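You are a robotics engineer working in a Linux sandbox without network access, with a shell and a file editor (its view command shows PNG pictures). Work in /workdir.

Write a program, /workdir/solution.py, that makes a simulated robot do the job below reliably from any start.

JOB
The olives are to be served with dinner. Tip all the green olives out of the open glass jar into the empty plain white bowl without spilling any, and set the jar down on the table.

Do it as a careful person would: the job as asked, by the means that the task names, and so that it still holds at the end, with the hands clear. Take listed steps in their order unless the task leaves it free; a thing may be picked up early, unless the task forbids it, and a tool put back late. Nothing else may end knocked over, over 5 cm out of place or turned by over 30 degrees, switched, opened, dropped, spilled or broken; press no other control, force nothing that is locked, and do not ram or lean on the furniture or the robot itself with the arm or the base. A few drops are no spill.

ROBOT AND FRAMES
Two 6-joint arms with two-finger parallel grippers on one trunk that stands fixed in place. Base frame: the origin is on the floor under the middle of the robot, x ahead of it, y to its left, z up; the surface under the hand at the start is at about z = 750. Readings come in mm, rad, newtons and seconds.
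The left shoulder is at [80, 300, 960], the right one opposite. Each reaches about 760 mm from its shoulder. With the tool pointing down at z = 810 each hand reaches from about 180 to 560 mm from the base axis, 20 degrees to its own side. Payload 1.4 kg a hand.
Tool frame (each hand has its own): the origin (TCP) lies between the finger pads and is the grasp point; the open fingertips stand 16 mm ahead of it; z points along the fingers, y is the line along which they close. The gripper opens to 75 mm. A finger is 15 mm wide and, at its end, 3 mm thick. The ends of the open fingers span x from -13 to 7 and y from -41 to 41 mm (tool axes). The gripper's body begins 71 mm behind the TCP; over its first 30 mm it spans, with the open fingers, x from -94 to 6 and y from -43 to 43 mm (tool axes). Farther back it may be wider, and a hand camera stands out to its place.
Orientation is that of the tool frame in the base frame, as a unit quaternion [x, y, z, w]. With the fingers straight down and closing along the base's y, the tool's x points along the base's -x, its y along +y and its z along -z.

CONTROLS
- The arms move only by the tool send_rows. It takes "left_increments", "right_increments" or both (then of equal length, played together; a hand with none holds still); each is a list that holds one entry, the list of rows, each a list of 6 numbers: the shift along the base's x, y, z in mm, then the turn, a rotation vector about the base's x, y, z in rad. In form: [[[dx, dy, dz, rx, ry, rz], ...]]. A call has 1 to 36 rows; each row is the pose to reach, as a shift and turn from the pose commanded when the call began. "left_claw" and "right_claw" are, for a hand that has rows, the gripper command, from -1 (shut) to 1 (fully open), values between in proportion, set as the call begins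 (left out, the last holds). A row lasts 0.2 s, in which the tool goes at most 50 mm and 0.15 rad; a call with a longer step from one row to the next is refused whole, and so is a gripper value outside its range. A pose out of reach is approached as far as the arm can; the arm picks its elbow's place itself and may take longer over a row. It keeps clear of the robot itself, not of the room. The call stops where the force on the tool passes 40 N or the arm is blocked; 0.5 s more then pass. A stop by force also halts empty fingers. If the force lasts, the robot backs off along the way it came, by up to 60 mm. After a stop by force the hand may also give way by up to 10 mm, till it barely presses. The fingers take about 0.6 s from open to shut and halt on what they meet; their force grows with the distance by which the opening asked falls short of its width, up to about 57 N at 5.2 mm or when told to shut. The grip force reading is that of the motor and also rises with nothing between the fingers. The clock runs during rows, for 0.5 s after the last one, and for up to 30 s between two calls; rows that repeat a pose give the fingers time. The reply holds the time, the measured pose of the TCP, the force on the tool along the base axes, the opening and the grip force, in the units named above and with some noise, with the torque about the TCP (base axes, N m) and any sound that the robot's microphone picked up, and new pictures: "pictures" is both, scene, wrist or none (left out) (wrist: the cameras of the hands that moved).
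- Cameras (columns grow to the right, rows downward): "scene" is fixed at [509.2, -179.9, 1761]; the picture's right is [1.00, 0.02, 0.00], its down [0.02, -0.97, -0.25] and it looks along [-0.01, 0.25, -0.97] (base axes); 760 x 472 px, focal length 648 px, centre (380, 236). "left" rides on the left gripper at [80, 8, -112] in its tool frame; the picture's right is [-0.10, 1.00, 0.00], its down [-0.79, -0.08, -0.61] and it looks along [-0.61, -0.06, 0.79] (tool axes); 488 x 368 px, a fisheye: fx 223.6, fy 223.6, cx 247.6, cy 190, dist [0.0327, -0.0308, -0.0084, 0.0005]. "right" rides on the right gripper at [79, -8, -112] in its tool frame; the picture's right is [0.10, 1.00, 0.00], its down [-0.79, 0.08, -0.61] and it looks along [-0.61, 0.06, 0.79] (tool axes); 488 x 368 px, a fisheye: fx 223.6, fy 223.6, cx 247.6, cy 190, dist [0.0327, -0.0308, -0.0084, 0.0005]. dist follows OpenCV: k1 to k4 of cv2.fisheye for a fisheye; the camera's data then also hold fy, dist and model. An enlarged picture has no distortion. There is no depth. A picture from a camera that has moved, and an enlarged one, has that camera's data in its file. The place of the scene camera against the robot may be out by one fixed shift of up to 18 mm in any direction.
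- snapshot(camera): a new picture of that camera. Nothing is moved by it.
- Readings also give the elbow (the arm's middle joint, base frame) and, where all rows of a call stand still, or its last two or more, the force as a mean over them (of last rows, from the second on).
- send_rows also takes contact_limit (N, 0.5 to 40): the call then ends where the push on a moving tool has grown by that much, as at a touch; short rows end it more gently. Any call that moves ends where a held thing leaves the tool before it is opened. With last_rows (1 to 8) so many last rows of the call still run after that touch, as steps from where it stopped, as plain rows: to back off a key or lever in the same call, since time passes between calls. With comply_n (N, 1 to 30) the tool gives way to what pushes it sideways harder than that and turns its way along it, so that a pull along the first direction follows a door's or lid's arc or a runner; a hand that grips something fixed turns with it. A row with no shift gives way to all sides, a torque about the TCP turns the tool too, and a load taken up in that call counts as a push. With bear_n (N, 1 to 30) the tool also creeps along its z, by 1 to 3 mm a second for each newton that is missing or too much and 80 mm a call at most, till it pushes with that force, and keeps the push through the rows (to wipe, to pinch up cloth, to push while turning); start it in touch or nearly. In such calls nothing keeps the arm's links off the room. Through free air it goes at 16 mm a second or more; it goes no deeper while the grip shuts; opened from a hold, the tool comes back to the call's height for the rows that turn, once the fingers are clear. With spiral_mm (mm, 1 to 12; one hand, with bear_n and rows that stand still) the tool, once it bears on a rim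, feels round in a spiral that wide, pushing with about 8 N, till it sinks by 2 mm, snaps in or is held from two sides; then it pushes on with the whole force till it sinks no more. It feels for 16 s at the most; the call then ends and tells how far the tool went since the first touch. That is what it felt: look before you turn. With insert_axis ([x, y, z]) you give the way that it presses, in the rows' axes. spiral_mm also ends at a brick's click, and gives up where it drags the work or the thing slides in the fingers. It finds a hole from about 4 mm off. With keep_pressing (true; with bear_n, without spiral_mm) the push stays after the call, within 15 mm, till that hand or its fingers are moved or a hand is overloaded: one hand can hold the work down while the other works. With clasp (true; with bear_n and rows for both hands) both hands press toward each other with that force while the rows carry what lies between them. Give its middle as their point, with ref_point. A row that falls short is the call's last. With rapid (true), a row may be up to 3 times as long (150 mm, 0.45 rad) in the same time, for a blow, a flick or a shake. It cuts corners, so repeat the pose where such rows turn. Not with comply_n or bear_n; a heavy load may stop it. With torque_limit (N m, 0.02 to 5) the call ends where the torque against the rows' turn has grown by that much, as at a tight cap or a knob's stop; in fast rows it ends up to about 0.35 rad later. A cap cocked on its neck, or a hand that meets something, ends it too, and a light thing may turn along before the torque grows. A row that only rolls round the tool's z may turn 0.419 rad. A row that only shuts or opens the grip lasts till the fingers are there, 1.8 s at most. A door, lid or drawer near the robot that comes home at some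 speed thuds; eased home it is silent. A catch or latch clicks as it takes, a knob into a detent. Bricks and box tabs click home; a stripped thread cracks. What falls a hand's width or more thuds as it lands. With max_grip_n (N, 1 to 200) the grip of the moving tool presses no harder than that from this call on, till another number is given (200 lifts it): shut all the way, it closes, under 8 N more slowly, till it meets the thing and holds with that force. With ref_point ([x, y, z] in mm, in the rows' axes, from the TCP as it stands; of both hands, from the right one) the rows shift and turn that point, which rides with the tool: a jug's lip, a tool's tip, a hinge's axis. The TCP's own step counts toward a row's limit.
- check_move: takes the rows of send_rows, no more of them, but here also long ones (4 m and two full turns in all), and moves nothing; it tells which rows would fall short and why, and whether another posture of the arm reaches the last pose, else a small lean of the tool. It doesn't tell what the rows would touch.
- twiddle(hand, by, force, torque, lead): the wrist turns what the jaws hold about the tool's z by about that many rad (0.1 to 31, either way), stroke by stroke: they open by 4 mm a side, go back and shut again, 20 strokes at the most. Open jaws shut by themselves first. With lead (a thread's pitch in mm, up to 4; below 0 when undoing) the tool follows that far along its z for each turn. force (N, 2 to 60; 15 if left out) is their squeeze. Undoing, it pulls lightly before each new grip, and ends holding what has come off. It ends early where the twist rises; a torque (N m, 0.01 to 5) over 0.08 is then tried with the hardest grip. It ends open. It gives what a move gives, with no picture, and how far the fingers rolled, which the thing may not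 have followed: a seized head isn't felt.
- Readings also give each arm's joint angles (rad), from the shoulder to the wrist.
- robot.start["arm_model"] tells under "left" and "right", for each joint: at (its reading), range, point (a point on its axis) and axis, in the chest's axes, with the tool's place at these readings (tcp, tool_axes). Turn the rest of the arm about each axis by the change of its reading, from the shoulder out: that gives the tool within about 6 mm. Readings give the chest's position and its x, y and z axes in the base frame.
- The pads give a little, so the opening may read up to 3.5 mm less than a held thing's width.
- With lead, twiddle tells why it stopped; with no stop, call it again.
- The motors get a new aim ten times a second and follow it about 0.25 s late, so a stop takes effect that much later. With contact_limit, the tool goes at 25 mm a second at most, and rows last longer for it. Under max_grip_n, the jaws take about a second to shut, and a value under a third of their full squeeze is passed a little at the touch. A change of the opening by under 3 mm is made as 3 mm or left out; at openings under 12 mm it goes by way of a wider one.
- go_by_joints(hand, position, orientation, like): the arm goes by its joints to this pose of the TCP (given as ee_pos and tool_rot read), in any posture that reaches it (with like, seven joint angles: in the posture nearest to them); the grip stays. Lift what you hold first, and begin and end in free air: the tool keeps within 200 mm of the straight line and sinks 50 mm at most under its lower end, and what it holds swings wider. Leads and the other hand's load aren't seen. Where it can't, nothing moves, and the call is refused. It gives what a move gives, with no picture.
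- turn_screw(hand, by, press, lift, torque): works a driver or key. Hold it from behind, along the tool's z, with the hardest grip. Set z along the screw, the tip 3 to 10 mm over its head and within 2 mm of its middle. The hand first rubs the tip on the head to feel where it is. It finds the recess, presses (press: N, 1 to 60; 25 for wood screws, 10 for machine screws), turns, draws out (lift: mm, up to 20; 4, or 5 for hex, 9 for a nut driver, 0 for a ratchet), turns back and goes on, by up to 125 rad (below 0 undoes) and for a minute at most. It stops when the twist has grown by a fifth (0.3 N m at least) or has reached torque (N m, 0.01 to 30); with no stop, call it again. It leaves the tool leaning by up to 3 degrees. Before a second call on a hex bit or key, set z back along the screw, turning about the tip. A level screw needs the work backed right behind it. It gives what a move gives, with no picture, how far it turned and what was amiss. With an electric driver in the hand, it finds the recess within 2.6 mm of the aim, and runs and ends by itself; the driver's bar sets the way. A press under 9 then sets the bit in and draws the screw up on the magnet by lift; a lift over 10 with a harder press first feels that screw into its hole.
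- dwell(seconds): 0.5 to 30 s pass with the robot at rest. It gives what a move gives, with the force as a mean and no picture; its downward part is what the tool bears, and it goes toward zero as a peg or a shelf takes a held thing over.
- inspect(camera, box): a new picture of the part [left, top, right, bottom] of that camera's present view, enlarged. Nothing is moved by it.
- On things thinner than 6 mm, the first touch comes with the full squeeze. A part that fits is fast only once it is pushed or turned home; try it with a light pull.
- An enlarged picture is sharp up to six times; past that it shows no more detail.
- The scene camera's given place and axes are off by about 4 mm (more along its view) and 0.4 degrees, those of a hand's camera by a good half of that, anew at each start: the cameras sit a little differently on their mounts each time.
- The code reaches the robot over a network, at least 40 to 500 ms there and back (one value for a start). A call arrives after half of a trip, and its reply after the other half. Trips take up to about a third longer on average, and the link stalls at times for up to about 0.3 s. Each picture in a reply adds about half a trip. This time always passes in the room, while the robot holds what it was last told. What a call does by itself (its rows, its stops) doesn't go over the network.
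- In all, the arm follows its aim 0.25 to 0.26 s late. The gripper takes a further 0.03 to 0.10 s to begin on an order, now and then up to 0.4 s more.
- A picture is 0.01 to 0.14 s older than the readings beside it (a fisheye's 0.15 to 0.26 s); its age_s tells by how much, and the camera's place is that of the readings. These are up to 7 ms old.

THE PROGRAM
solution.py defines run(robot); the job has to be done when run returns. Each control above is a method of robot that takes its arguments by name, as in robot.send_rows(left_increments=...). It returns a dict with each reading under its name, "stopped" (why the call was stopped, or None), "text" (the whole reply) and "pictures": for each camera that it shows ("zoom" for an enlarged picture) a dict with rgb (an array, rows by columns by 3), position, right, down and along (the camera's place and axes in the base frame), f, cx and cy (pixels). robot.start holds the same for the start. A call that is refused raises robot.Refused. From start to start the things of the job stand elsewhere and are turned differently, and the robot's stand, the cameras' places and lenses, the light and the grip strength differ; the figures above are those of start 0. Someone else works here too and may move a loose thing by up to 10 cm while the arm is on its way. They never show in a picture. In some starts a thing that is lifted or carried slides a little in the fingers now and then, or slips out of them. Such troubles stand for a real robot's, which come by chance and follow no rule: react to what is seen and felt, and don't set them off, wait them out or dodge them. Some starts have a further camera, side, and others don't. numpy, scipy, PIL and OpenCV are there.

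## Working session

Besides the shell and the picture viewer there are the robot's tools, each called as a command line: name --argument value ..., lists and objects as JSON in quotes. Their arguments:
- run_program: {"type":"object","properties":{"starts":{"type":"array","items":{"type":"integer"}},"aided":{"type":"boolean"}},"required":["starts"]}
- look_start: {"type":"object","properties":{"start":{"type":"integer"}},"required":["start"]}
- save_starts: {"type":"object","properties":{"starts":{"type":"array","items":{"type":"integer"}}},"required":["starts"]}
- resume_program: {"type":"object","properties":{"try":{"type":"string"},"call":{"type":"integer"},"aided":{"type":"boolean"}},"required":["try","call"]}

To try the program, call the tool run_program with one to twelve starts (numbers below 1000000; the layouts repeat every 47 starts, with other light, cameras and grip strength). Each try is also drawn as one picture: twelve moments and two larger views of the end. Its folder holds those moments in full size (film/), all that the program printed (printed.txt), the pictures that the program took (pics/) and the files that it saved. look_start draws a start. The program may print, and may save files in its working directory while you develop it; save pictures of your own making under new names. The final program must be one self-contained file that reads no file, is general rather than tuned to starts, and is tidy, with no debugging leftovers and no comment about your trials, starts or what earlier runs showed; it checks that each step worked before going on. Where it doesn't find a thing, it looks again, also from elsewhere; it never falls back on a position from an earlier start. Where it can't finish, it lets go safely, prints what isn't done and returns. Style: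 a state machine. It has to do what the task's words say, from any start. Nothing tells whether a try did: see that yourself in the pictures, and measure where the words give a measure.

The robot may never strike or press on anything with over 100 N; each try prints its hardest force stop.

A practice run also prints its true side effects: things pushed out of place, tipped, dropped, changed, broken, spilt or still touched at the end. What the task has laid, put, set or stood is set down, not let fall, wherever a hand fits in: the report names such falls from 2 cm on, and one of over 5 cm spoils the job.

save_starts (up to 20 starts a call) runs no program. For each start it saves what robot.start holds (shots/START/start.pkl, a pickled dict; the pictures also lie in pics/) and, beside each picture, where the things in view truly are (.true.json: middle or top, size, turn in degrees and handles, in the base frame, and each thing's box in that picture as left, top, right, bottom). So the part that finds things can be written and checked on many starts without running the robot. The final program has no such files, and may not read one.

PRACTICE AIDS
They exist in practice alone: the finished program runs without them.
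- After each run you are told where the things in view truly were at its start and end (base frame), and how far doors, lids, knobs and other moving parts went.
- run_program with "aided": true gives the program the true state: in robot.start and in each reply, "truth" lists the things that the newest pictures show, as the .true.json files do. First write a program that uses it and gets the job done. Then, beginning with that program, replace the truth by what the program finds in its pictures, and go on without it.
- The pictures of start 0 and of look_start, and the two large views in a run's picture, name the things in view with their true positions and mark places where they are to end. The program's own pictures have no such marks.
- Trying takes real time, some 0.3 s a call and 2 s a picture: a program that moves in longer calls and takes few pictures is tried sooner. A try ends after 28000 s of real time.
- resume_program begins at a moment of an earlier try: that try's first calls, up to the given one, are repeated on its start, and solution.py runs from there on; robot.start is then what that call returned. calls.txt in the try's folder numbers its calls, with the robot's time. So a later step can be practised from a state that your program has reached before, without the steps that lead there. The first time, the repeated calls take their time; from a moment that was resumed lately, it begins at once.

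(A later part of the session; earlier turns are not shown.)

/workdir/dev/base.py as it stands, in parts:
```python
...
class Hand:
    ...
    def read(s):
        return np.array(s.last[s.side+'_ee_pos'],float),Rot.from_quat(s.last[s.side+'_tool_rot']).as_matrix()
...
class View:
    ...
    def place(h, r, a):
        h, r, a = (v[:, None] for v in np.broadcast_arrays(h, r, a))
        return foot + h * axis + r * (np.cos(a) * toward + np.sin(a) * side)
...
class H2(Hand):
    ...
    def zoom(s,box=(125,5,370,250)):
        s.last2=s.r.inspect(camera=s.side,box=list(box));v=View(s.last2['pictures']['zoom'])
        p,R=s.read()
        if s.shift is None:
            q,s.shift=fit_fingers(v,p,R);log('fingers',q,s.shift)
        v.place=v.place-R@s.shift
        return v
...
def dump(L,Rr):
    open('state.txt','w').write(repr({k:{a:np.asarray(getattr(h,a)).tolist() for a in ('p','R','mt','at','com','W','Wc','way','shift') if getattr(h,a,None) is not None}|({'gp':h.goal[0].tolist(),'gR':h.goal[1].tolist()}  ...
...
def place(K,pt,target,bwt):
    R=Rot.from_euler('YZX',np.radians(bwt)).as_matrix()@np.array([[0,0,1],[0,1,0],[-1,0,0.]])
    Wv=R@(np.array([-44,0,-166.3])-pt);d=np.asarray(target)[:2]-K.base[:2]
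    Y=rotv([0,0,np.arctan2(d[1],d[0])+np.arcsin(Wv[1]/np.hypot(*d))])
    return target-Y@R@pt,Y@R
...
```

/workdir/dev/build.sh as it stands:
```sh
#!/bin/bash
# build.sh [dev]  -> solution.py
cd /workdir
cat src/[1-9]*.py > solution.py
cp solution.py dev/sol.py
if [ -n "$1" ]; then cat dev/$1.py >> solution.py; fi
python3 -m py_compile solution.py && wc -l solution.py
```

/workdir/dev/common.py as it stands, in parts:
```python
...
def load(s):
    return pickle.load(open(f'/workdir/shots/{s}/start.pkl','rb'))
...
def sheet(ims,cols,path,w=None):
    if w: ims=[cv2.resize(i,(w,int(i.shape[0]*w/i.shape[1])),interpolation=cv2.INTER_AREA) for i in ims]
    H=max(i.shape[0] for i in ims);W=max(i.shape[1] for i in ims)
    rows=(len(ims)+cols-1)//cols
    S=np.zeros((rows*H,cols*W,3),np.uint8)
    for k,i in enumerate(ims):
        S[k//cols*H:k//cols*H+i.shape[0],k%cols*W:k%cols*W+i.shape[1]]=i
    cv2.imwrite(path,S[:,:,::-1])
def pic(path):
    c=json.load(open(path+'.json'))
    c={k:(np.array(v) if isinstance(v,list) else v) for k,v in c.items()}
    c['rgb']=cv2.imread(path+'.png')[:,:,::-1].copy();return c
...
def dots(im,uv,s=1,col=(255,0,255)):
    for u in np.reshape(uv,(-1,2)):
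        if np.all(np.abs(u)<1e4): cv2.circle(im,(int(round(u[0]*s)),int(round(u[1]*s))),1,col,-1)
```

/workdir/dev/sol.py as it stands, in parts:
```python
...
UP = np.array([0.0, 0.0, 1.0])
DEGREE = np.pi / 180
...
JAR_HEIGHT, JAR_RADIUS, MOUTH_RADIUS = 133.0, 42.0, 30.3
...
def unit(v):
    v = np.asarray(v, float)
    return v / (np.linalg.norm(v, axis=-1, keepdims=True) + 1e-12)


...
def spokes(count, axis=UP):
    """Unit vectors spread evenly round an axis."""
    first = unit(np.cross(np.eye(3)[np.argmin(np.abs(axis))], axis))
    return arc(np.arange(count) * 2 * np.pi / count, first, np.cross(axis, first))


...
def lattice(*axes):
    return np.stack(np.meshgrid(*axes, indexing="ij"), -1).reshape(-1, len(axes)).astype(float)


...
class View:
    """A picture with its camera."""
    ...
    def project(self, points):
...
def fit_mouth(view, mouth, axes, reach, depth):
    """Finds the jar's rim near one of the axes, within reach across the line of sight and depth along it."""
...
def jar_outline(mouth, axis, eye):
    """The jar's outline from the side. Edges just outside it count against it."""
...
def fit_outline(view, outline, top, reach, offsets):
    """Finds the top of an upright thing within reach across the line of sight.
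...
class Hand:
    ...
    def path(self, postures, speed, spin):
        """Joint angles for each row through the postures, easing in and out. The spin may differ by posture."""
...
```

View /workdir/view/a.png

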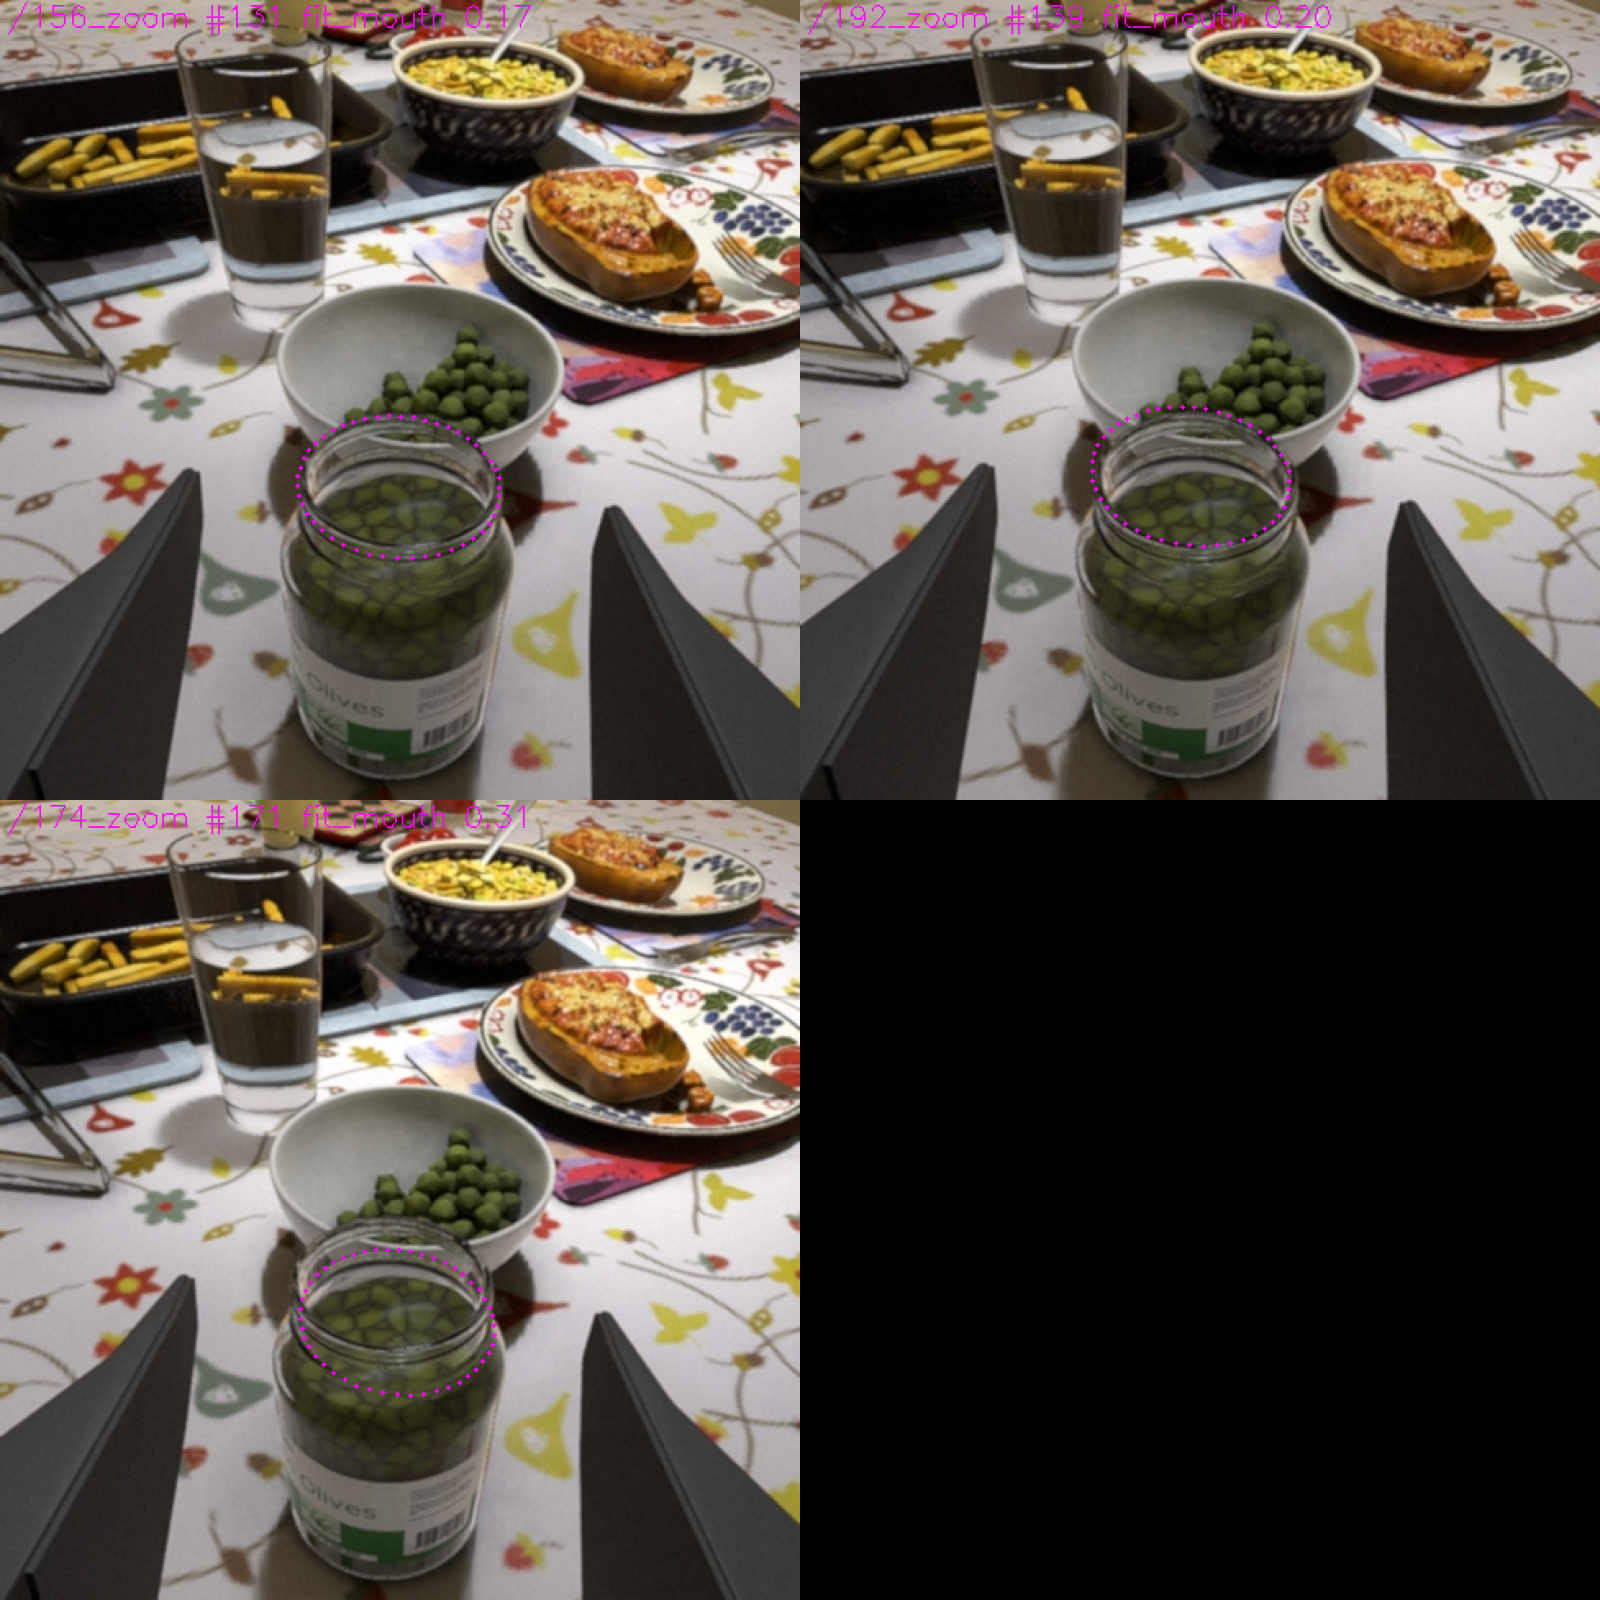

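```bash
cd /workdir; dev/build.sh x11 >/dev/null; cat dev/common.py | head -40; cat > dev/h1.py <<'E'
# collect (view, args, result) of all fit_mouth calls on a standing jar
import sys; sys.path.insert(0,'/workdir/dev')
from sol import *
from common import pic
import glob,json,pickle,os,re
out=[]
for d in sorted(glob.glob('/workdir/runs/04[3-9]_*')+glob.glob('/workdir/runs/05*')):
    if not os.path.exists(d+'/fits.txt'): continue
    F=eval(open(d+'/fits.txt').read())
    J=[(f[:-5],json.load(open(f))) for f in sorted(glob.glob(d+'/pics/*zoom.json'))]
    log=open(d+'/log.txt').read().splitlines()
    st={};cur=None;tr={}
    for l in log:
        if l.startswith('=='): cur=l.split()[1]
        m=re.match(r'\s+#(\d+) fit_(mouth|jar)',l)
        if m:
            st[int(m[1])]=cur
            t=re.search(r'J(\[[^]]*\]) tilt (\d+)',l); tr[int(m[1])]=(eval(t[1]),int(t[2])) if t else None
    last=-1
    for name,n,eye,a,q,pl,ax,pose in F:
        if name not in('fit_mouth','fit_jar'): continue
        p,R=np.array(pose[0]),np.array(pose[1])
        c=[(i,f,j) for i,(f,j) in enumerate(J) if np.linalg.norm(np.array(j['position'])-eye)<8 and i>=last]
        out.append(dict(run=d.split('/')[-1],name=name,n=n,eye=eye,a=a,q=q,pl=pl,ax=ax,pose=pose,state=st.get(n),truth=tr.get(n),cands=[(f,(np.array(j['position'])-p)@R) for i,f,j in c]))
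# the right picture is the one with the run's usual camera offset
from collections import defaultdict
by=defaultdict(list)
for o in out:
    for f,off in o['cands']: by[o['run']].append(off)
for o in out:
    A=np.array(by[o['run']])
    o['file']=max(o['cands'],key=lambda c:(np.linalg.norm(A-c[1],axis=1)<0.35).sum())[0] if o['cands'] else None
    del o['cands']
pickle.dump(out,open('/workdir/dev/h1.pkl','wb'))
from collections import Counter
print(Counter((o['name'],o['state']) for o in out))
E
python3 dev/h1.py
```

```text
import pickle,json,glob,os,numpy as np,cv2
def load(s):
    return pickle.load(open(f'/workdir/shots/{s}/start.pkl','rb'))
def truth(s):
    T={}
    for f in sorted(glob.glob(f'/workdir/shots/{s}/pics/*.true.json')):
        for t in json.load(open(f))['things']:
            T.setdefault(t['name'],t)
    return T
def starts(): return sorted(int(x) for x in os.listdir('/workdir/shots'))
def sheet(ims,cols,path,w=None):
    if w: ims=[cv2.resize(i,(w,int(i.shape[0]*w/i.shape[1])),interpolation=cv2.INTER_AREA) for i in ims]
    H=max(i.shape[0] for i in ims);W=max(i.shape[1] for i in ims)
    rows=(len(ims)+cols-1)//cols
    S=np.zeros((rows*H,cols*W,3),np.uint8)
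    for k,i in enumerate(ims):
        S[k//cols*H:k//cols*H+i.shape[0],k%cols*W:k%cols*W+i.shape[1]]=i
    cv2.imwrite(path,S[:,:,::-1])
def pic(path):
    c=json.load(open(path+'.json'))
    c={k:(np.array(v) if isinstance(v,list) else v) for k,v in c.items()}
    c['rgb']=cv2.imread(path+'.png')[:,:,::-1].copy();return c
def project(c,P):
    d=(np.asarray(P,float)-c['position'])@np.array([c['right'],c['down'],c['along']]).T
    x,y,z=d[...,0],d[...,1],d[...,2]
    if c.get('model')=='fisheye':
        r=np.hypot(x,y)+1e-9;t=np.arctan2(r,z);k=c['dist'];t2=np.minimum(t,1.35)**2
        s=t*(1+t2*(k[0]+t2*(k[1]+t2*(k[2]+t2*k[3]))))/r
    else:
        s=1/np.maximum(z,1e-3)
        if c.get('model')=='radial':
            k=c['dist'];r2=np.minimum((x*x+y*y)*s*s,1.5);s=s*(1+r2*(k[0]+r2*(k[1]+r2*k[4])))
    return np.stack([c['cx']+c['f']*x*s,c['cy']+c.get('fy',c['f'])*y*s],-1)
def circle(c,r,z,n=72):
    a=np.linspace(0,2*np.pi,n,endpoint=False);return np.stack([c[0]+r*np.cos(a),c[1]+r*np.sin(a),np.full(n,z)],1)
def dots(im,uv,s=1,col=(255,0,255)):
    for u in np.reshape(uv,(-1,2)):
        if np.all(np.abs(u)<1e4): cv2.circle(im,(int(round(u[0]*s)),int(round(u[1]*s))),1,col,-1)
Counter({('fit_mouth', 'grasp'): 138, ('fit_mouth', 'descend'): 76, ('fit_jar', 'descend'): 56, ('fit_jar', 'grasp'): 54, ('fit_mouth', 'approach'): 48, ('fit_mouth', 'lift'): 37, ('fit_jar', 'approach'): 28, ('fit_mouth', 'shake_out'): 19, ('fit_mouth', 'let_go'): 9, ('fit_mouth', 'set_down'): 8})
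```

```bash
cd /workdir; cat > dev/h2.py <<'E'
import sys; sys.path.insert(0,'/workdir/dev')
from sol import *
from common import pic,dots,sheet
import pickle,time
np.set_printoptions(suppress=True,precision=1,linewidth=200)
O=[o for o in pickle.load(open('/workdir/dev/h1.pkl','rb')) if o['name']=='fit_mouth' and o['state']=='approach']
def one(o):
    c=pic(o['file']);v=View(c);v.place=np.array(o['eye'])
    g=np.array(o['a'][0]);t=time.time()
    offs=lattice(np.arange(-28,28.1,4),np.linspace(-0.12,0.12,5),np.linspace(-0.16,0.16,5))
    s=fit_outline(v,jar_outline,g,40,offs)
    m=fit_mouth(v,s.place,[s.axis],5,8)
    im=c['rgb'].copy();dots(im,v.project(jar_outline(s.place,s.axis,v.place)[0][jar_outline(s.place,s.axis,v.place)[2]>0]),1,(0,255,255))
    dots(im,v.project(m.place+MOUTH_RADIUS*spokes(48,m.axis)))
    cv2.putText(im,f"{o['run']} #{o['n']}",(4,30),0,1,(255,0,255),2)
    return f"{o['run']:12s}#{o['n']:3d} old {o['q']:.2f} {np.array(o['ax'])[:2]/DEGREE} outl {s.quality:.2f} {s.place-o['pl']} {s.axis[:2]/DEGREE} mouth {m.quality:.2f} {m.place-o['pl']} {m.axis[:2]/DEGREE} {time.time()-t:.1f}s",im
from multiprocessing import Pool
with Pool(2) as p: R=p.map(one,O)
for l,_ in R: print(l)
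pickle.dump([i for _,i in R],open('/tmp/h2.pkl','wb'))
E
OMP_NUM_THREADS=1 python3 dev/h2.py
```

```text
043_start11 # 12 old 0.70 [-3.2 -2.8] outl 0.41 [ 3.  -7.9 -1. ] [-5.7  5.5] mouth 0.22 [ 1.  -2.1 -0.5] [-4.2  4.5] 1.8s
043_start2  # 12 old 0.73 [-1.9 -1.6] outl 0.44 [ 1.5  2.7 -3.2] [ 1.6 10.5] mouth 0.56 [-0.2  1.9 -1. ] [-1.4  5.2] 2.0s
043_start2  # 35 old 0.73 [-1.4 -2.1] outl 0.44 [  2.7 -11.4  -9.6] [ 2.5 -2.7] mouth 0.47 [  4.7 -12.5 -11.1] [ 5.2 -0.7] 1.9s
043_start3  # 12 old 0.85 [-2.6 -1.3] outl 0.40 [-2.2  6.9 16.5] [-4.1  7.6] mouth 0.21 [-1.1  5.2 10.4] [-6.6  7.6] 1.9s
043_start30 # 12 old 0.88 [-0.3  1.4] outl 0.47 [13.8 -5.7 -9.1] [ 5.7 -2.2] mouth 0.41 [13.5 -6.9 -7.4] [ 7.8 -4.3] 2.0s
043_start36 # 12 old 0.75 [-2.  -3.4] outl 0.42 [ 1.  -3.8 -6.1] [-2.3  3.2] mouth 0.73 [ 1.  -1.6 -2.1] [-2.7 -2.9] 2.0s
043_start43 # 13 old 0.83 [1. 0.] outl 0.45 [ 3.4 -0.7 -6.7] [-5.1  8.3] mouth 0.53 [-0.   1.2 -1.9] [-1.5  5.8] 2.0s
043_start43 # 61 old 0.80 [0.7 1.5] outl 0.48 [-0.5  1.9 -4.5] [-8.7  9.2] mouth 0.45 [-2.3  0.7 -0.3] [-4.4  3.2] 1.9s
043_start8  # 12 old 0.71 [0.8 1.9] outl 0.48 [ 1.2 -6.5 -8.5] [-2.6  6.7] mouth 0.68 [ 1.4 -2.6 -3.1] [-0.2  3.4] 2.0s
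043_start8  # 38 old 0.73 [0.7 2.2] outl 0.46 [ 0.7 -5.3 -7.9] [-2.4  7.7] mouth 0.69 [ 0.7 -1.8 -2. ] [0.  3.3] 1.9s
043_start8  # 67 old 0.67 [-0.   0.7] outl 0.45 [  3.7 -15.3 -28.4] [-0.1  2.9] mouth 0.35 [  1.4 -16.9 -31.8] [-7.  -2.1] 2.1s
045_start1  # 63 old 0.48 [2.6 2.3] outl 0.41 [ 6.6 -2.5 15.7] [-9.6  6.6] mouth 0.22 [ 0.7  0.6 22.1] [-7.8  9.7] 1.9s
045_start14 # 35 old 0.85 [0.6 0.6] outl 0.38 [ 7.5 -3.8 -8.7] [-7.9  3.5] mouth 0.65 [-0.1  0.4 -3.1] [-6.2  3.5] 2.0s
045_start21 # 37 old 0.81 [-1.7 -2.4] outl 0.51 [-4.5  2.3 -1.2] [-10.9   3.2] mouth 0.41 [-11.2   3.3   4.1] [-13.   -3.2] 1.9s
045_start24 # 42 old 0.68 [2.  6.1] outl 0.43 [  2.8  -2.5 -18.9] [-1.7  7.5] mouth 0.32 [ -0.4  -1.9 -18.5] [1.7 5.6] 2.0s
045_start24 # 72 old 0.67 [1.5 4.9] outl 0.43 [ -0.4  -1.1 -16. ] [-2.5  7.5] mouth 0.30 [ -3.8  -0.7 -14.1] [4.4 5.2] 2.1s
045_start27 # 38 old 0.50 [-0.5 -1.3] outl 0.44 [-6.4 14.   5.9] [-8.   9.3] mouth 0.54 [-9.1 18.3 10.5] [-12.2   5.4] 2.1s
045_start38 # 84 old 0.56 [-0.5  1. ] outl 0.40 [ 1.4 -3.8 -6.4] [-1.   5.9] mouth 0.54 [ 0.4 -1.3 -1.4] [-0.5  1.8] 2.0s
045_start4  # 35 old 0.78 [ 1.7 -1.8] outl 0.38 [-0.  -2.4  9.5] [-10.3   4.4] mouth 0.19 [-2.4  1.4  7.5] [-6.3  3.3] 2.0s
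045_start45 # 55 old 0.45 [-2.8  0.8] outl 0.42 [-7.   6.4 11.7] [-9.6  7.7] mouth 0.38 [-9.8  6.9 11.2] [-8.   3.1] 2.0s
045_start45 #103 old 0.54 [-1.3  0.3] outl 0.45 [-5.9  8.1 17.5] [-5.9  8.2] mouth 0.24 [-7.8  7.5  9.3] [-5.7  7.3] 2.0s
046_start12 # 35 old 0.49 [ 4.6 -1.4] outl 0.45 [-9.3  0.4  0.4] [-11.4  -1.6] mouth 0.54 [-11.4   2.    4.5] [-6.7 -1.3] 2.2s
046_start15 # 37 old 0.85 [ 1.8 -0.3] outl 0.44 [-0.3 -0.3 -5. ] [-9.   4.4] mouth 0.56 [-1.   0.7 -1.7] [-3.8  2.7] 2.0s
046_start17 # 35 old 0.74 [-1.1 -3.7] outl 0.49 [-1.2  1.4 -2.7] [-9.   2.3] mouth 0.40 [-1.6  2.1  0.1] [-3.4  1.8] 2.2s
046_start18 # 15 old 0.77 [-4.9 -1.6] outl 0.46 [-0.9  3.7 12.3] [-5.3 12.4] mouth 0.18 [-2.7  4.5 11.1] [-3.  12.4] 1.9s
046_start18 # 47 old 0.78 [-5.4 -1.2] outl 0.45 [ 1.2 -2.1 -2.9] [-4.7  6.1] mouth 0.60 [-0.2  2.8 -0.2] [-5.8  4.7] 1.9s
046_start19 # 36 old 0.38 [1.1 0.3] outl 0.38 [ 3.8 -3.6  3.5] [-7.9 -0.1] mouth 0.31 [ 0.9 -3.8 12.2] [-5.3 -2. ] 2.0s
046_start19 # 83 old 0.37 [ 1.3 -0. ] outl 0.40 [ 7.8 -5.   8.6] [-9.9  4.4] mouth 0.28 [ 1.1 -4.4 14. ] [-6.5  3.3] 2.0s
046_start20 # 37 old 0.72 [-1.6  3.3] outl 0.43 [  4.5  -2.  -13.3] [-6.  7.] mouth 0.67 [ 2.1 -1.1 -2. ] [-2.6  4.2] 1.9s
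046_start22 # 39 old 0.52 [ 1.7 -1.1] outl 0.34 [13.3 -4.3 -5.2] [-12.   -0.2] mouth 0.04 [16.7 -9.6 -2.7] [-11.3   0.4] 1.8s
046_start23 # 35 old 0.63 [-0.1 -4.8] outl 0.44 [ 1.8 -0.9 -4.9] [-8.9 -2.4] mouth 0.45 [-4.8  2.1  1.7] [-5.2 -2.9] 1.9s
046_start23 # 70 old 0.69 [-0.9 -5.3] outl 0.43 [ 5.6 -3.9  4.3] [-7.2  3.6] mouth 0.13 [-0.8 -0.1  4. ] [-6.4  1.6] 2.0s
046_start26 # 37 old 0.78 [-1.4 -2.8] outl 0.43 [ 7.  -2.7 -6.4] [-1.7 -3.7] mouth 0.77 [ 2.4 -1.5 -3. ] [-3.5 -3.5] 2.0s
046_start6  # 51 old 0.71 [ 0.4 -2.2] outl 0.48 [ 0.1  0.4 -6. ] [-10.5   4.2] mouth 0.36 [-0.3  0.7 -4.2] [-8.7  2.6] 2.0s
046_start6  #105 old 0.76 [ 1.2 -1.3] outl 0.42 [-1.2  0.3 -4.7] [-10.7   3.3] mouth 0.40 [-1.8  1.1 -3.2] [-8.9  4. ] 1.9s
046_start7  # 41 old 0.56 [-2.6 -3.6] outl 0.52 [ 0.3 -0.3 -6.5] [-11.7   3. ] mouth 0.32 [ 1.6  0.  -5.3] [-8.1  2.1] 2.0s
046_start9  # 35 old 0.58 [-2.5  2.2] outl 0.38 [ 7.  -1.2 -7.4] [-5.   2.8] mouth 0.56 [ 0.6 -0.3 -1.2] [-3.6  2.5] 1.8s
047_start1  # 44 old 0.46 [2.9 1.4] outl 0.41 [ 6.8 -2.3 14.8] [-9.8  7.1] mouth 0.24 [-0.9 -0.  14. ] [-2.7  5.4] 1.9s
047_start1  #115 old 0.19 [1.3 0.9] outl 0.39 [ 7.9 -5.7  2.1] [-5.   5.2] mouth 0.15 [ 7.5 -0.  -2.2] [-7.9  4.3] 1.9s
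047_start1  #123 old 0.26 [-1.1 -2.2] outl 0.39 [10.  -2.8 19.9] [-8.3  7.2] mouth 0.16 [ 7.1 -0.1 22.6] [-8.5  4.7] 1.9s
047_start1  #131 old 0.17 [1.4 0.7] outl 0.37 [ 7.6 -5.5  3.2] [-4.4  5. ] mouth 0.15 [11.4 -2.6 -2.3] [-2.7  0.7] 1.9s
047_start1  #139 old 0.20 [ 0.7 -1.9] outl 0.38 [  5.2  -7.2 -15.1] [-7.4  5.1] mouth 0.19 [ 3.3 -8.4 -8.9] [-5.7  4.8] 1.9s
047_start1  #147 old 0.16 [1.8 0.3] outl 0.38 [ 6.5 -4.5  4.2] [-8.3  6.8] mouth 0.15 [ 2.9 -1.5  7.4] [-8.2  5.1] 1.8s
047_start1  #155 old 0.19 [ 1.3 -2.2] outl 0.37 [ 5.3 -6.1  1.9] [-4.1  4.1] mouth 0.18 [ 6.1 -1.8 -2.7] [-9.9 -2. ] 1.9s
047_start1  #163 old 0.26 [-0.8 -2. ] outl 0.39 [13.5 -7.   0.8] [-7.2  5.1] mouth 0.20 [ 14.2 -10.7   3.7] [-5.3  4. ] 2.0s
047_start1  #171 old 0.31 [-1.2 -1.6] outl 0.39 [11.5 -4.7 17.5] [-5.9  4.9] mouth 0.16 [12.1 -0.1 11.4] [-7.8  3.9] 2.0s
047_start24 # 39 old 0.10 [0.8 0.7] outl 0.41 [-34.4  29.4 -28. ] [-2.   7.6] mouth 0.34 [-36.8  29.9 -27.9] [1.5 5.9] 1.9s
047_start24 # 50 old 0.71 [1.8 6.1] outl 0.43 [  1.   -1.7 -17.7] [-2.   7.6] mouth 0.34 [ -0.7  -1.7 -18.4] [1.4 6. ] 1.9s
```

```bash
cd /workdir; cat > dev/h3.py <<'E'
import sys; sys.path.insert(0,'/workdir/dev')
from sol import *
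from common import pic,dots,sheet
import pickle,time
np.set_printoptions(suppress=True,precision=1,linewidth=200)
O=[o for o in pickle.load(open('/workdir/dev/h1.pkl','rb')) if o['name']=='fit_mouth' and o['state'] in sys.argv[1].split(',')]
def one(o):
    c=pic(o['file']);v=View(c);v.place=np.array(o['eye'])
    g=np.array(o['a'][0]);ax=np.array(o['a'][1][0]);t=time.time()
    reach,depth=o['a'][2:]
    if o['state']=='approach': reach=26
    axes=[ax]+[unit(ax+0.1*s) for s in spokes(6,ax)] if o['state']!='approach' else [ax]
    m=fit_mouth(v,g,axes,reach,depth)
    if o['state']=='approach':
        m=fit_mouth(v,m.place,[ax]+[unit(ax+0.1*s) for s in spokes(6,ax)],6,16)
    look=unit(g-v.place);side=unit(np.cross(UP,look));fr=np.array([look,side,np.cross(look,side)])
    im=c['rgb'].copy();dots(im,v.project(np.array(o['pl'])+MOUTH_RADIUS*spokes(48,np.array(o['ax']))),1,(0,255,255))
    dots(im,v.project(m.place+MOUTH_RADIUS*spokes(48,m.axis)))
    cv2.putText(im,f"{o['run']} #{o['n']}",(4,30),0,1,(255,0,255),2)
    diff=np.linalg.norm(m.place-o['pl'])>3 or m.quality>o['q']+0.06 or m.quality<0.45
    return diff,f"{o['run']:12s}#{o['n']:3d} old {o['q']:.2f} {np.array(o['ax'])[:2]/DEGREE} new {m.quality:.2f} {m.place-o['pl']} z {m.place[2]:.0f} {m.axis[:2]/DEGREE} off {fr@(m.place-g)} {time.time()-t:.1f}s",im
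from multiprocessing import Pool
with Pool(2) as p: R=p.map(one,O)
for d,l,_ in R:
    if d or len(sys.argv)>2: print(l)
pickle.dump([i for d,_,i in R if d],open('/tmp/h2.pkl','wb'))
E
OMP_NUM_THREADS=1 python3 dev/h3.py approach all
```

```text
043_start11 # 12 old 0.70 [-3.2 -2.8] new 0.73 [-0.1  0.3  0.4] z 892 [-3.8 -3. ] off [-16.4   0.2  -9.7] 1.5s
043_start2  # 12 old 0.73 [-1.9 -1.6] new 0.73 [-0.   0.2  0.2] z 885 [-1.8 -1.8] off [ 2.5 -0.2 -2.6] 1.3s
043_start2  # 35 old 0.73 [-1.4 -2.1] new 0.73 [-0.5  1.7  1.9] z 889 [-1.8 -2.9] off [-5.8 -4.2 -6.1] 1.4s
043_start3  # 12 old 0.85 [-2.6 -1.3] new 0.85 [-0.  0.  0.] z 883 [-3.  -1.3] off [ -3.4   4.2 -11.5] 1.6s
043_start30 # 12 old 0.88 [-0.3  1.4] new 0.88 [-0.5  0.3  0.6] z 891 [-0.2  1.3] off [-19.7   0.3 -14.8] 1.4s
043_start36 # 12 old 0.75 [-2.  -3.4] new 0.76 [ 0.2 -0.5 -0.7] z 878 [-2.8 -3.5] off [  2.5   0.9 -12.1] 1.5s
043_start43 # 13 old 0.83 [1. 0.] new 0.83 [-0.2  0.2  0.3] z 889 [ 1. -0.] off [-7.3  5.2 -6.9] 1.5s
043_start43 # 61 old 0.80 [0.7 1.5] new 0.80 [-0.   0.1  0.1] z 887 [0.9 1.6] off [-5.1 -2.7 -7.2] 1.4s
043_start8  # 12 old 0.71 [0.8 1.9] new 0.72 [-0.1  0.2  0.2] z 895 [0.9 1.7] off [-15.   -1.1  -5.4] 1.5s
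043_start8  # 38 old 0.73 [0.7 2.2] new 0.74 [-0.1  0.3  0.2] z 895 [0.8 2. ] off [-17.    0.   -7.8] 1.5s
043_start8  # 67 old 0.67 [-0.   0.7] new 0.68 [ 0.  -0.1 -0.1] z 897 [0.  0.9] off [-20.    0.1  -7.5] 1.3s
045_start1  # 63 old 0.48 [2.6 2.3] new 0.50 [-0.5  0.4  0.8] z 874 [3.3 2.6] off [  8.2   5.8 -12.3] 1.7s
045_start14 # 35 old 0.85 [0.6 0.6] new 0.85 [ 0.  0. -0.] z 890 [0.6 0.6] off [-7.8  3.3 -5.6] 1.5s
045_start21 # 37 old 0.81 [-1.7 -2.4] new 0.81 [-0.2  0.1  0.2] z 887 [-1.6 -2.3] off [-5.3 -4.8 -7.2] 1.4s
045_start24 # 42 old 0.68 [2.  6.1] new 0.71 [-0.5  0.3  0.5] z 889 [2.2 6.4] off [-9.6  1.3 -7.5] 1.4s
045_start24 # 72 old 0.67 [1.5 4.9] new 0.69 [-0.2  0.1  0.2] z 887 [1.7 5.1] off [-7.8  1.5 -8.8] 1.6s
045_start27 # 38 old 0.50 [-0.5 -1.3] new 0.51 [-5.3 10.3  8.9] z 895 [-4.4 -4.2] off [-19.9   5.1  -9.2] 1.5s
045_start38 # 84 old 0.56 [-0.5  1. ] new 0.57 [0.  0.1 0. ] z 893 [-0.1  1. ] off [-15.1  -2.7  -7.5] 1.4s
045_start4  # 35 old 0.78 [ 1.7 -1.8] new 0.79 [ 0.3 -0.2 -0.4] z 878 [ 1.6 -1.7] off [10.6 -1.7 -4.8] 1.6s
045_start45 # 55 old 0.45 [-2.8  0.8] new 0.85 [-7.8  5.7  7.1] z 891 [-0.3  7.4] off [-6.1  2.2 -3. ] 1.4s
045_start45 #103 old 0.54 [-1.3  0.3] new 0.83 [-7.7  7.   7.3] z 891 [1.  7.1] off [-6.6  2.8 -2.7] 1.4s
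046_start12 # 35 old 0.49 [ 4.6 -1.4] new 0.66 [-9.9  0.6  5.1] z 891 [-1.9 -6.8] off [-12.7  -3.5  -8.5] 1.5s
046_start15 # 37 old 0.85 [ 1.8 -0.3] new 0.85 [-0.2  0.1  0.2] z 882 [ 1.8 -0.3] off [ 1.8  7.  -7.9] 1.3s
046_start17 # 35 old 0.74 [-1.1 -3.7] new 0.75 [-0.1  0.   0.1] z 884 [-1.  -4.3] off [ 1.1  0.7 -6.2] 1.4s
046_start18 # 15 old 0.77 [-4.9 -1.6] new 0.79 [-0.   0.2  0.2] z 889 [-5.2 -1.9] off [-8.2 -2.2 -6.7] 1.5s
046_start18 # 47 old 0.78 [-5.4 -1.2] new 0.80 [-0. -0. -0.] z 888 [-5.9 -1.4] off [-6.2 -1.9 -6.8] 1.4s
046_start19 # 36 old 0.38 [1.1 0.3] new 0.43 [  8.8  -1.2 -13.3] z 862 [ 6.6 -2.5] off [ 21.8  -1.2 -16.8] 1.3s
046_start19 # 83 old 0.37 [ 1.3 -0. ] new 0.45 [ 3.7 -4.2 -2.7] z 875 [ 2.5 -7.2] off [  8.7  -5.9 -11.7] 1.4s
046_start20 # 37 old 0.72 [-1.6  3.3] new 0.73 [ 0.1  0.  -0.1] z 894 [-1.3  4. ] off [-16.2   3.2  -6.7] 1.2s
046_start22 # 39 old 0.52 [ 1.7 -1.1] new 0.61 [-6.7 -0.7  2.9] z 904 [-4.1 -7.1] off [-26.  -13.1  -4.2] 1.3s
046_start23 # 35 old 0.63 [-0.1 -4.8] new 0.65 [-0.7  0.4  0.9] z 880 [ 0.  -5.5] off [ 4.2  0.4 -7.8] 1.5s
046_start23 # 70 old 0.69 [-0.9 -5.3] new 0.71 [-0.1  0.   0.1] z 880 [-1.  -5.7] off [ 5.2  3.4 -7.4] 1.3s
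046_start26 # 37 old 0.78 [-1.4 -2.8] new 0.78 [ 1.9 -1.2 -2.4] z 892 [-3.2 -3.6] off [-10.5  -3.   -6.2] 1.4s
046_start6  # 51 old 0.71 [ 0.4 -2.2] new 0.71 [ 0.2 -0.1 -0.2] z 882 [ 0.3 -2.2] off [ 3.6 -3.2 -6.3] 1.4s
046_start6  #105 old 0.76 [ 1.2 -1.3] new 0.77 [ 0.2 -0.1 -0.1] z 881 [ 1.3 -1.3] off [ 5.1 -1.6 -6.2] 1.2s
046_start7  # 41 old 0.56 [-2.6 -3.6] new 0.57 [ 0.3 -0.4 -0.6] z 892 [-3.3 -3.9] off [-8.2  1.8 -4.3] 1.4s
046_start9  # 35 old 0.58 [-2.5  2.2] new 0.59 [ 0.1 -0.1 -0.5] z 889 [-3.2  2.3] off [-20.6  -2.9 -16.6] 1.5s
047_start1  # 44 old 0.46 [2.9 1.4] new 0.47 [ 0.2 -0.1 -0.2] z 875 [3.3 1.9] off [  7.7   3.9 -12. ] 1.3s
047_start1  #115 old 0.19 [1.3 0.9] new 0.34 [ -9.4   5.3 -10.7] z 872 [-0.6  8.9] off [  3.3   7.1 -19.8] 1.3s
047_start1  #123 old 0.26 [-1.1 -2.2] new 0.38 [ 5.  -1.4 -0.6] z 868 [ 8.9 -1.2] off [ 18.    4.9 -11.8] 1.4s
047_start1  #131 old 0.17 [1.4 0.7] new 0.41 [ -1.2  -1.  -13.1] z 869 [ 9.6 -1.1] off [ 13.6   6.9 -14.5] 1.3s
047_start1  #139 old 0.20 [ 0.7 -1.9] new 0.35 [-15.7   7.4 -10.3] z 870 [-6.4  6.9] off [  5.3   5.2 -21.2] 1.4s
047_start1  #147 old 0.16 [1.8 0.3] new 0.34 [ -9.2   4.8 -10.9] z 873 [-1.2  8.3] off [  3.6   6.8 -19.3] 1.4s
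047_start1  #155 old 0.19 [ 1.3 -2.2] new 0.36 [-16.    7.2  -9.9] z 871 [-6.2  6.1] off [  3.4   4.8 -21.4] 1.3s
047_start1  #163 old 0.26 [-0.8 -2. ] new 0.37 [-4.9  6.2  4.4] z 873 [-0.4  8.4] off [  4.4   1.5 -18. ] 1.4s
047_start1  #171 old 0.31 [-1.2 -1.6] new 0.42 [ 4.6 -1.   0. ] z 867 [ 9.  -1.2] off [ 17.7   5.  -13.5] 1.5s
047_start24 # 39 old 0.10 [0.8 0.7] new 0.70 [-35.2  31.1 -10.4] z 887 [1.5 6.6] off [-22.1   2.2 -18.5] 1.3s
047_start24 # 50 old 0.71 [1.8 6.1] new 0.73 [-0.4  0.2  0.3] z 889 [2.1 6.4] off [-8.9  1.3 -7.7] 1.4s
```

```bash
cd /workdir; cp /tmp/h2.pkl /tmp/h2a.pkl; OMP_NUM_THREADS=1 python3 dev/h3.py descend
```

```text
045_start24 # 48 old 0.48 [7.6 8.2] new 0.65 [ 2.  -2.1 -4.2] z 886 [1.9 1.4] off [ 2.5  3.  -3.5] 0.5s
045_start27 # 42 old 0.47 [-4.4  0.1] new 0.64 [-1.4 -5.8 -2.8] z 890 [-9.3 -7.8] off [-9.7 -7.1 -7.1] 1.1s
045_start27 # 45 old 0.61 [-6.4 -1.8] new 0.68 [ 1.7 -2.7 -4. ] z 896 [-10.8   0.7] off [-2.4 -4.4  1.5] 0.5s
046_start12 # 39 old 0.54 [ 1.  -0.9] new 0.63 [ 1.9 -0.  -8.8] z 888 [  1.2 -11.4] off [-3.4 -3.7 -3. ] 1.1s
046_start17 # 38 old 0.53 [-2.4 -3.2] new 0.58 [ 1.2 -0.2 -7.3] z 880 [ 4.1 -9.9] off [ 5.6 -0.4  1.1] 1.2s
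046_start19 # 40 old 0.45 [ 0.6 -2.6] new 0.50 [-6.   6.  -4.9] z 879 [-9.2  1.2] off [-7.9 -0.9 -4.6] 1.1s
046_start19 # 42 old 0.44 [ 0.5 -3.4] new 0.57 [ 5.7 -4.9  3.2] z 886 [-5.3 -7.2] off [ 2.9 -2.8  7.3] 0.4s
046_start19 # 87 old 0.46 [ 0.8 -2.6] new 0.55 [ 4.5 -5.  -2. ] z 882 [  6.6 -10.2] off [ 0.2 -3.1  9.7] 1.1s
046_start19 # 89 old 0.48 [ 0.1 -3.6] new 0.54 [ 4.8 -4.5 -1.1] z 881 [  7.  -10.4] off [ 6.6 -3.3  3.7] 0.5s
046_start20 # 42 old 0.53 [-4.5  9.5] new 0.84 [-0.5 -0.4  3.1] z 890 [-0.6  2.8] off [-0.2  2.4 -3.1] 0.5s
047_start24 # 56 old 0.47 [5.9 7.1] new 0.64 [ 2.5 -2.3 -5. ] z 886 [1.8 1.4] off [ 1.9  2.9 -3.8] 0.6s
```

```bash
cd /workdir; python3 - <<'E'
import sys; sys.path.insert(0,'dev')
from common import *
I=pickle.load(open('/tmp/h2.pkl','rb'))
sheet([I[k] for k in (0,1,2,3,4,5,6,7,9)],3,'view/a.png',600)
E
```

```text
(no output)
```

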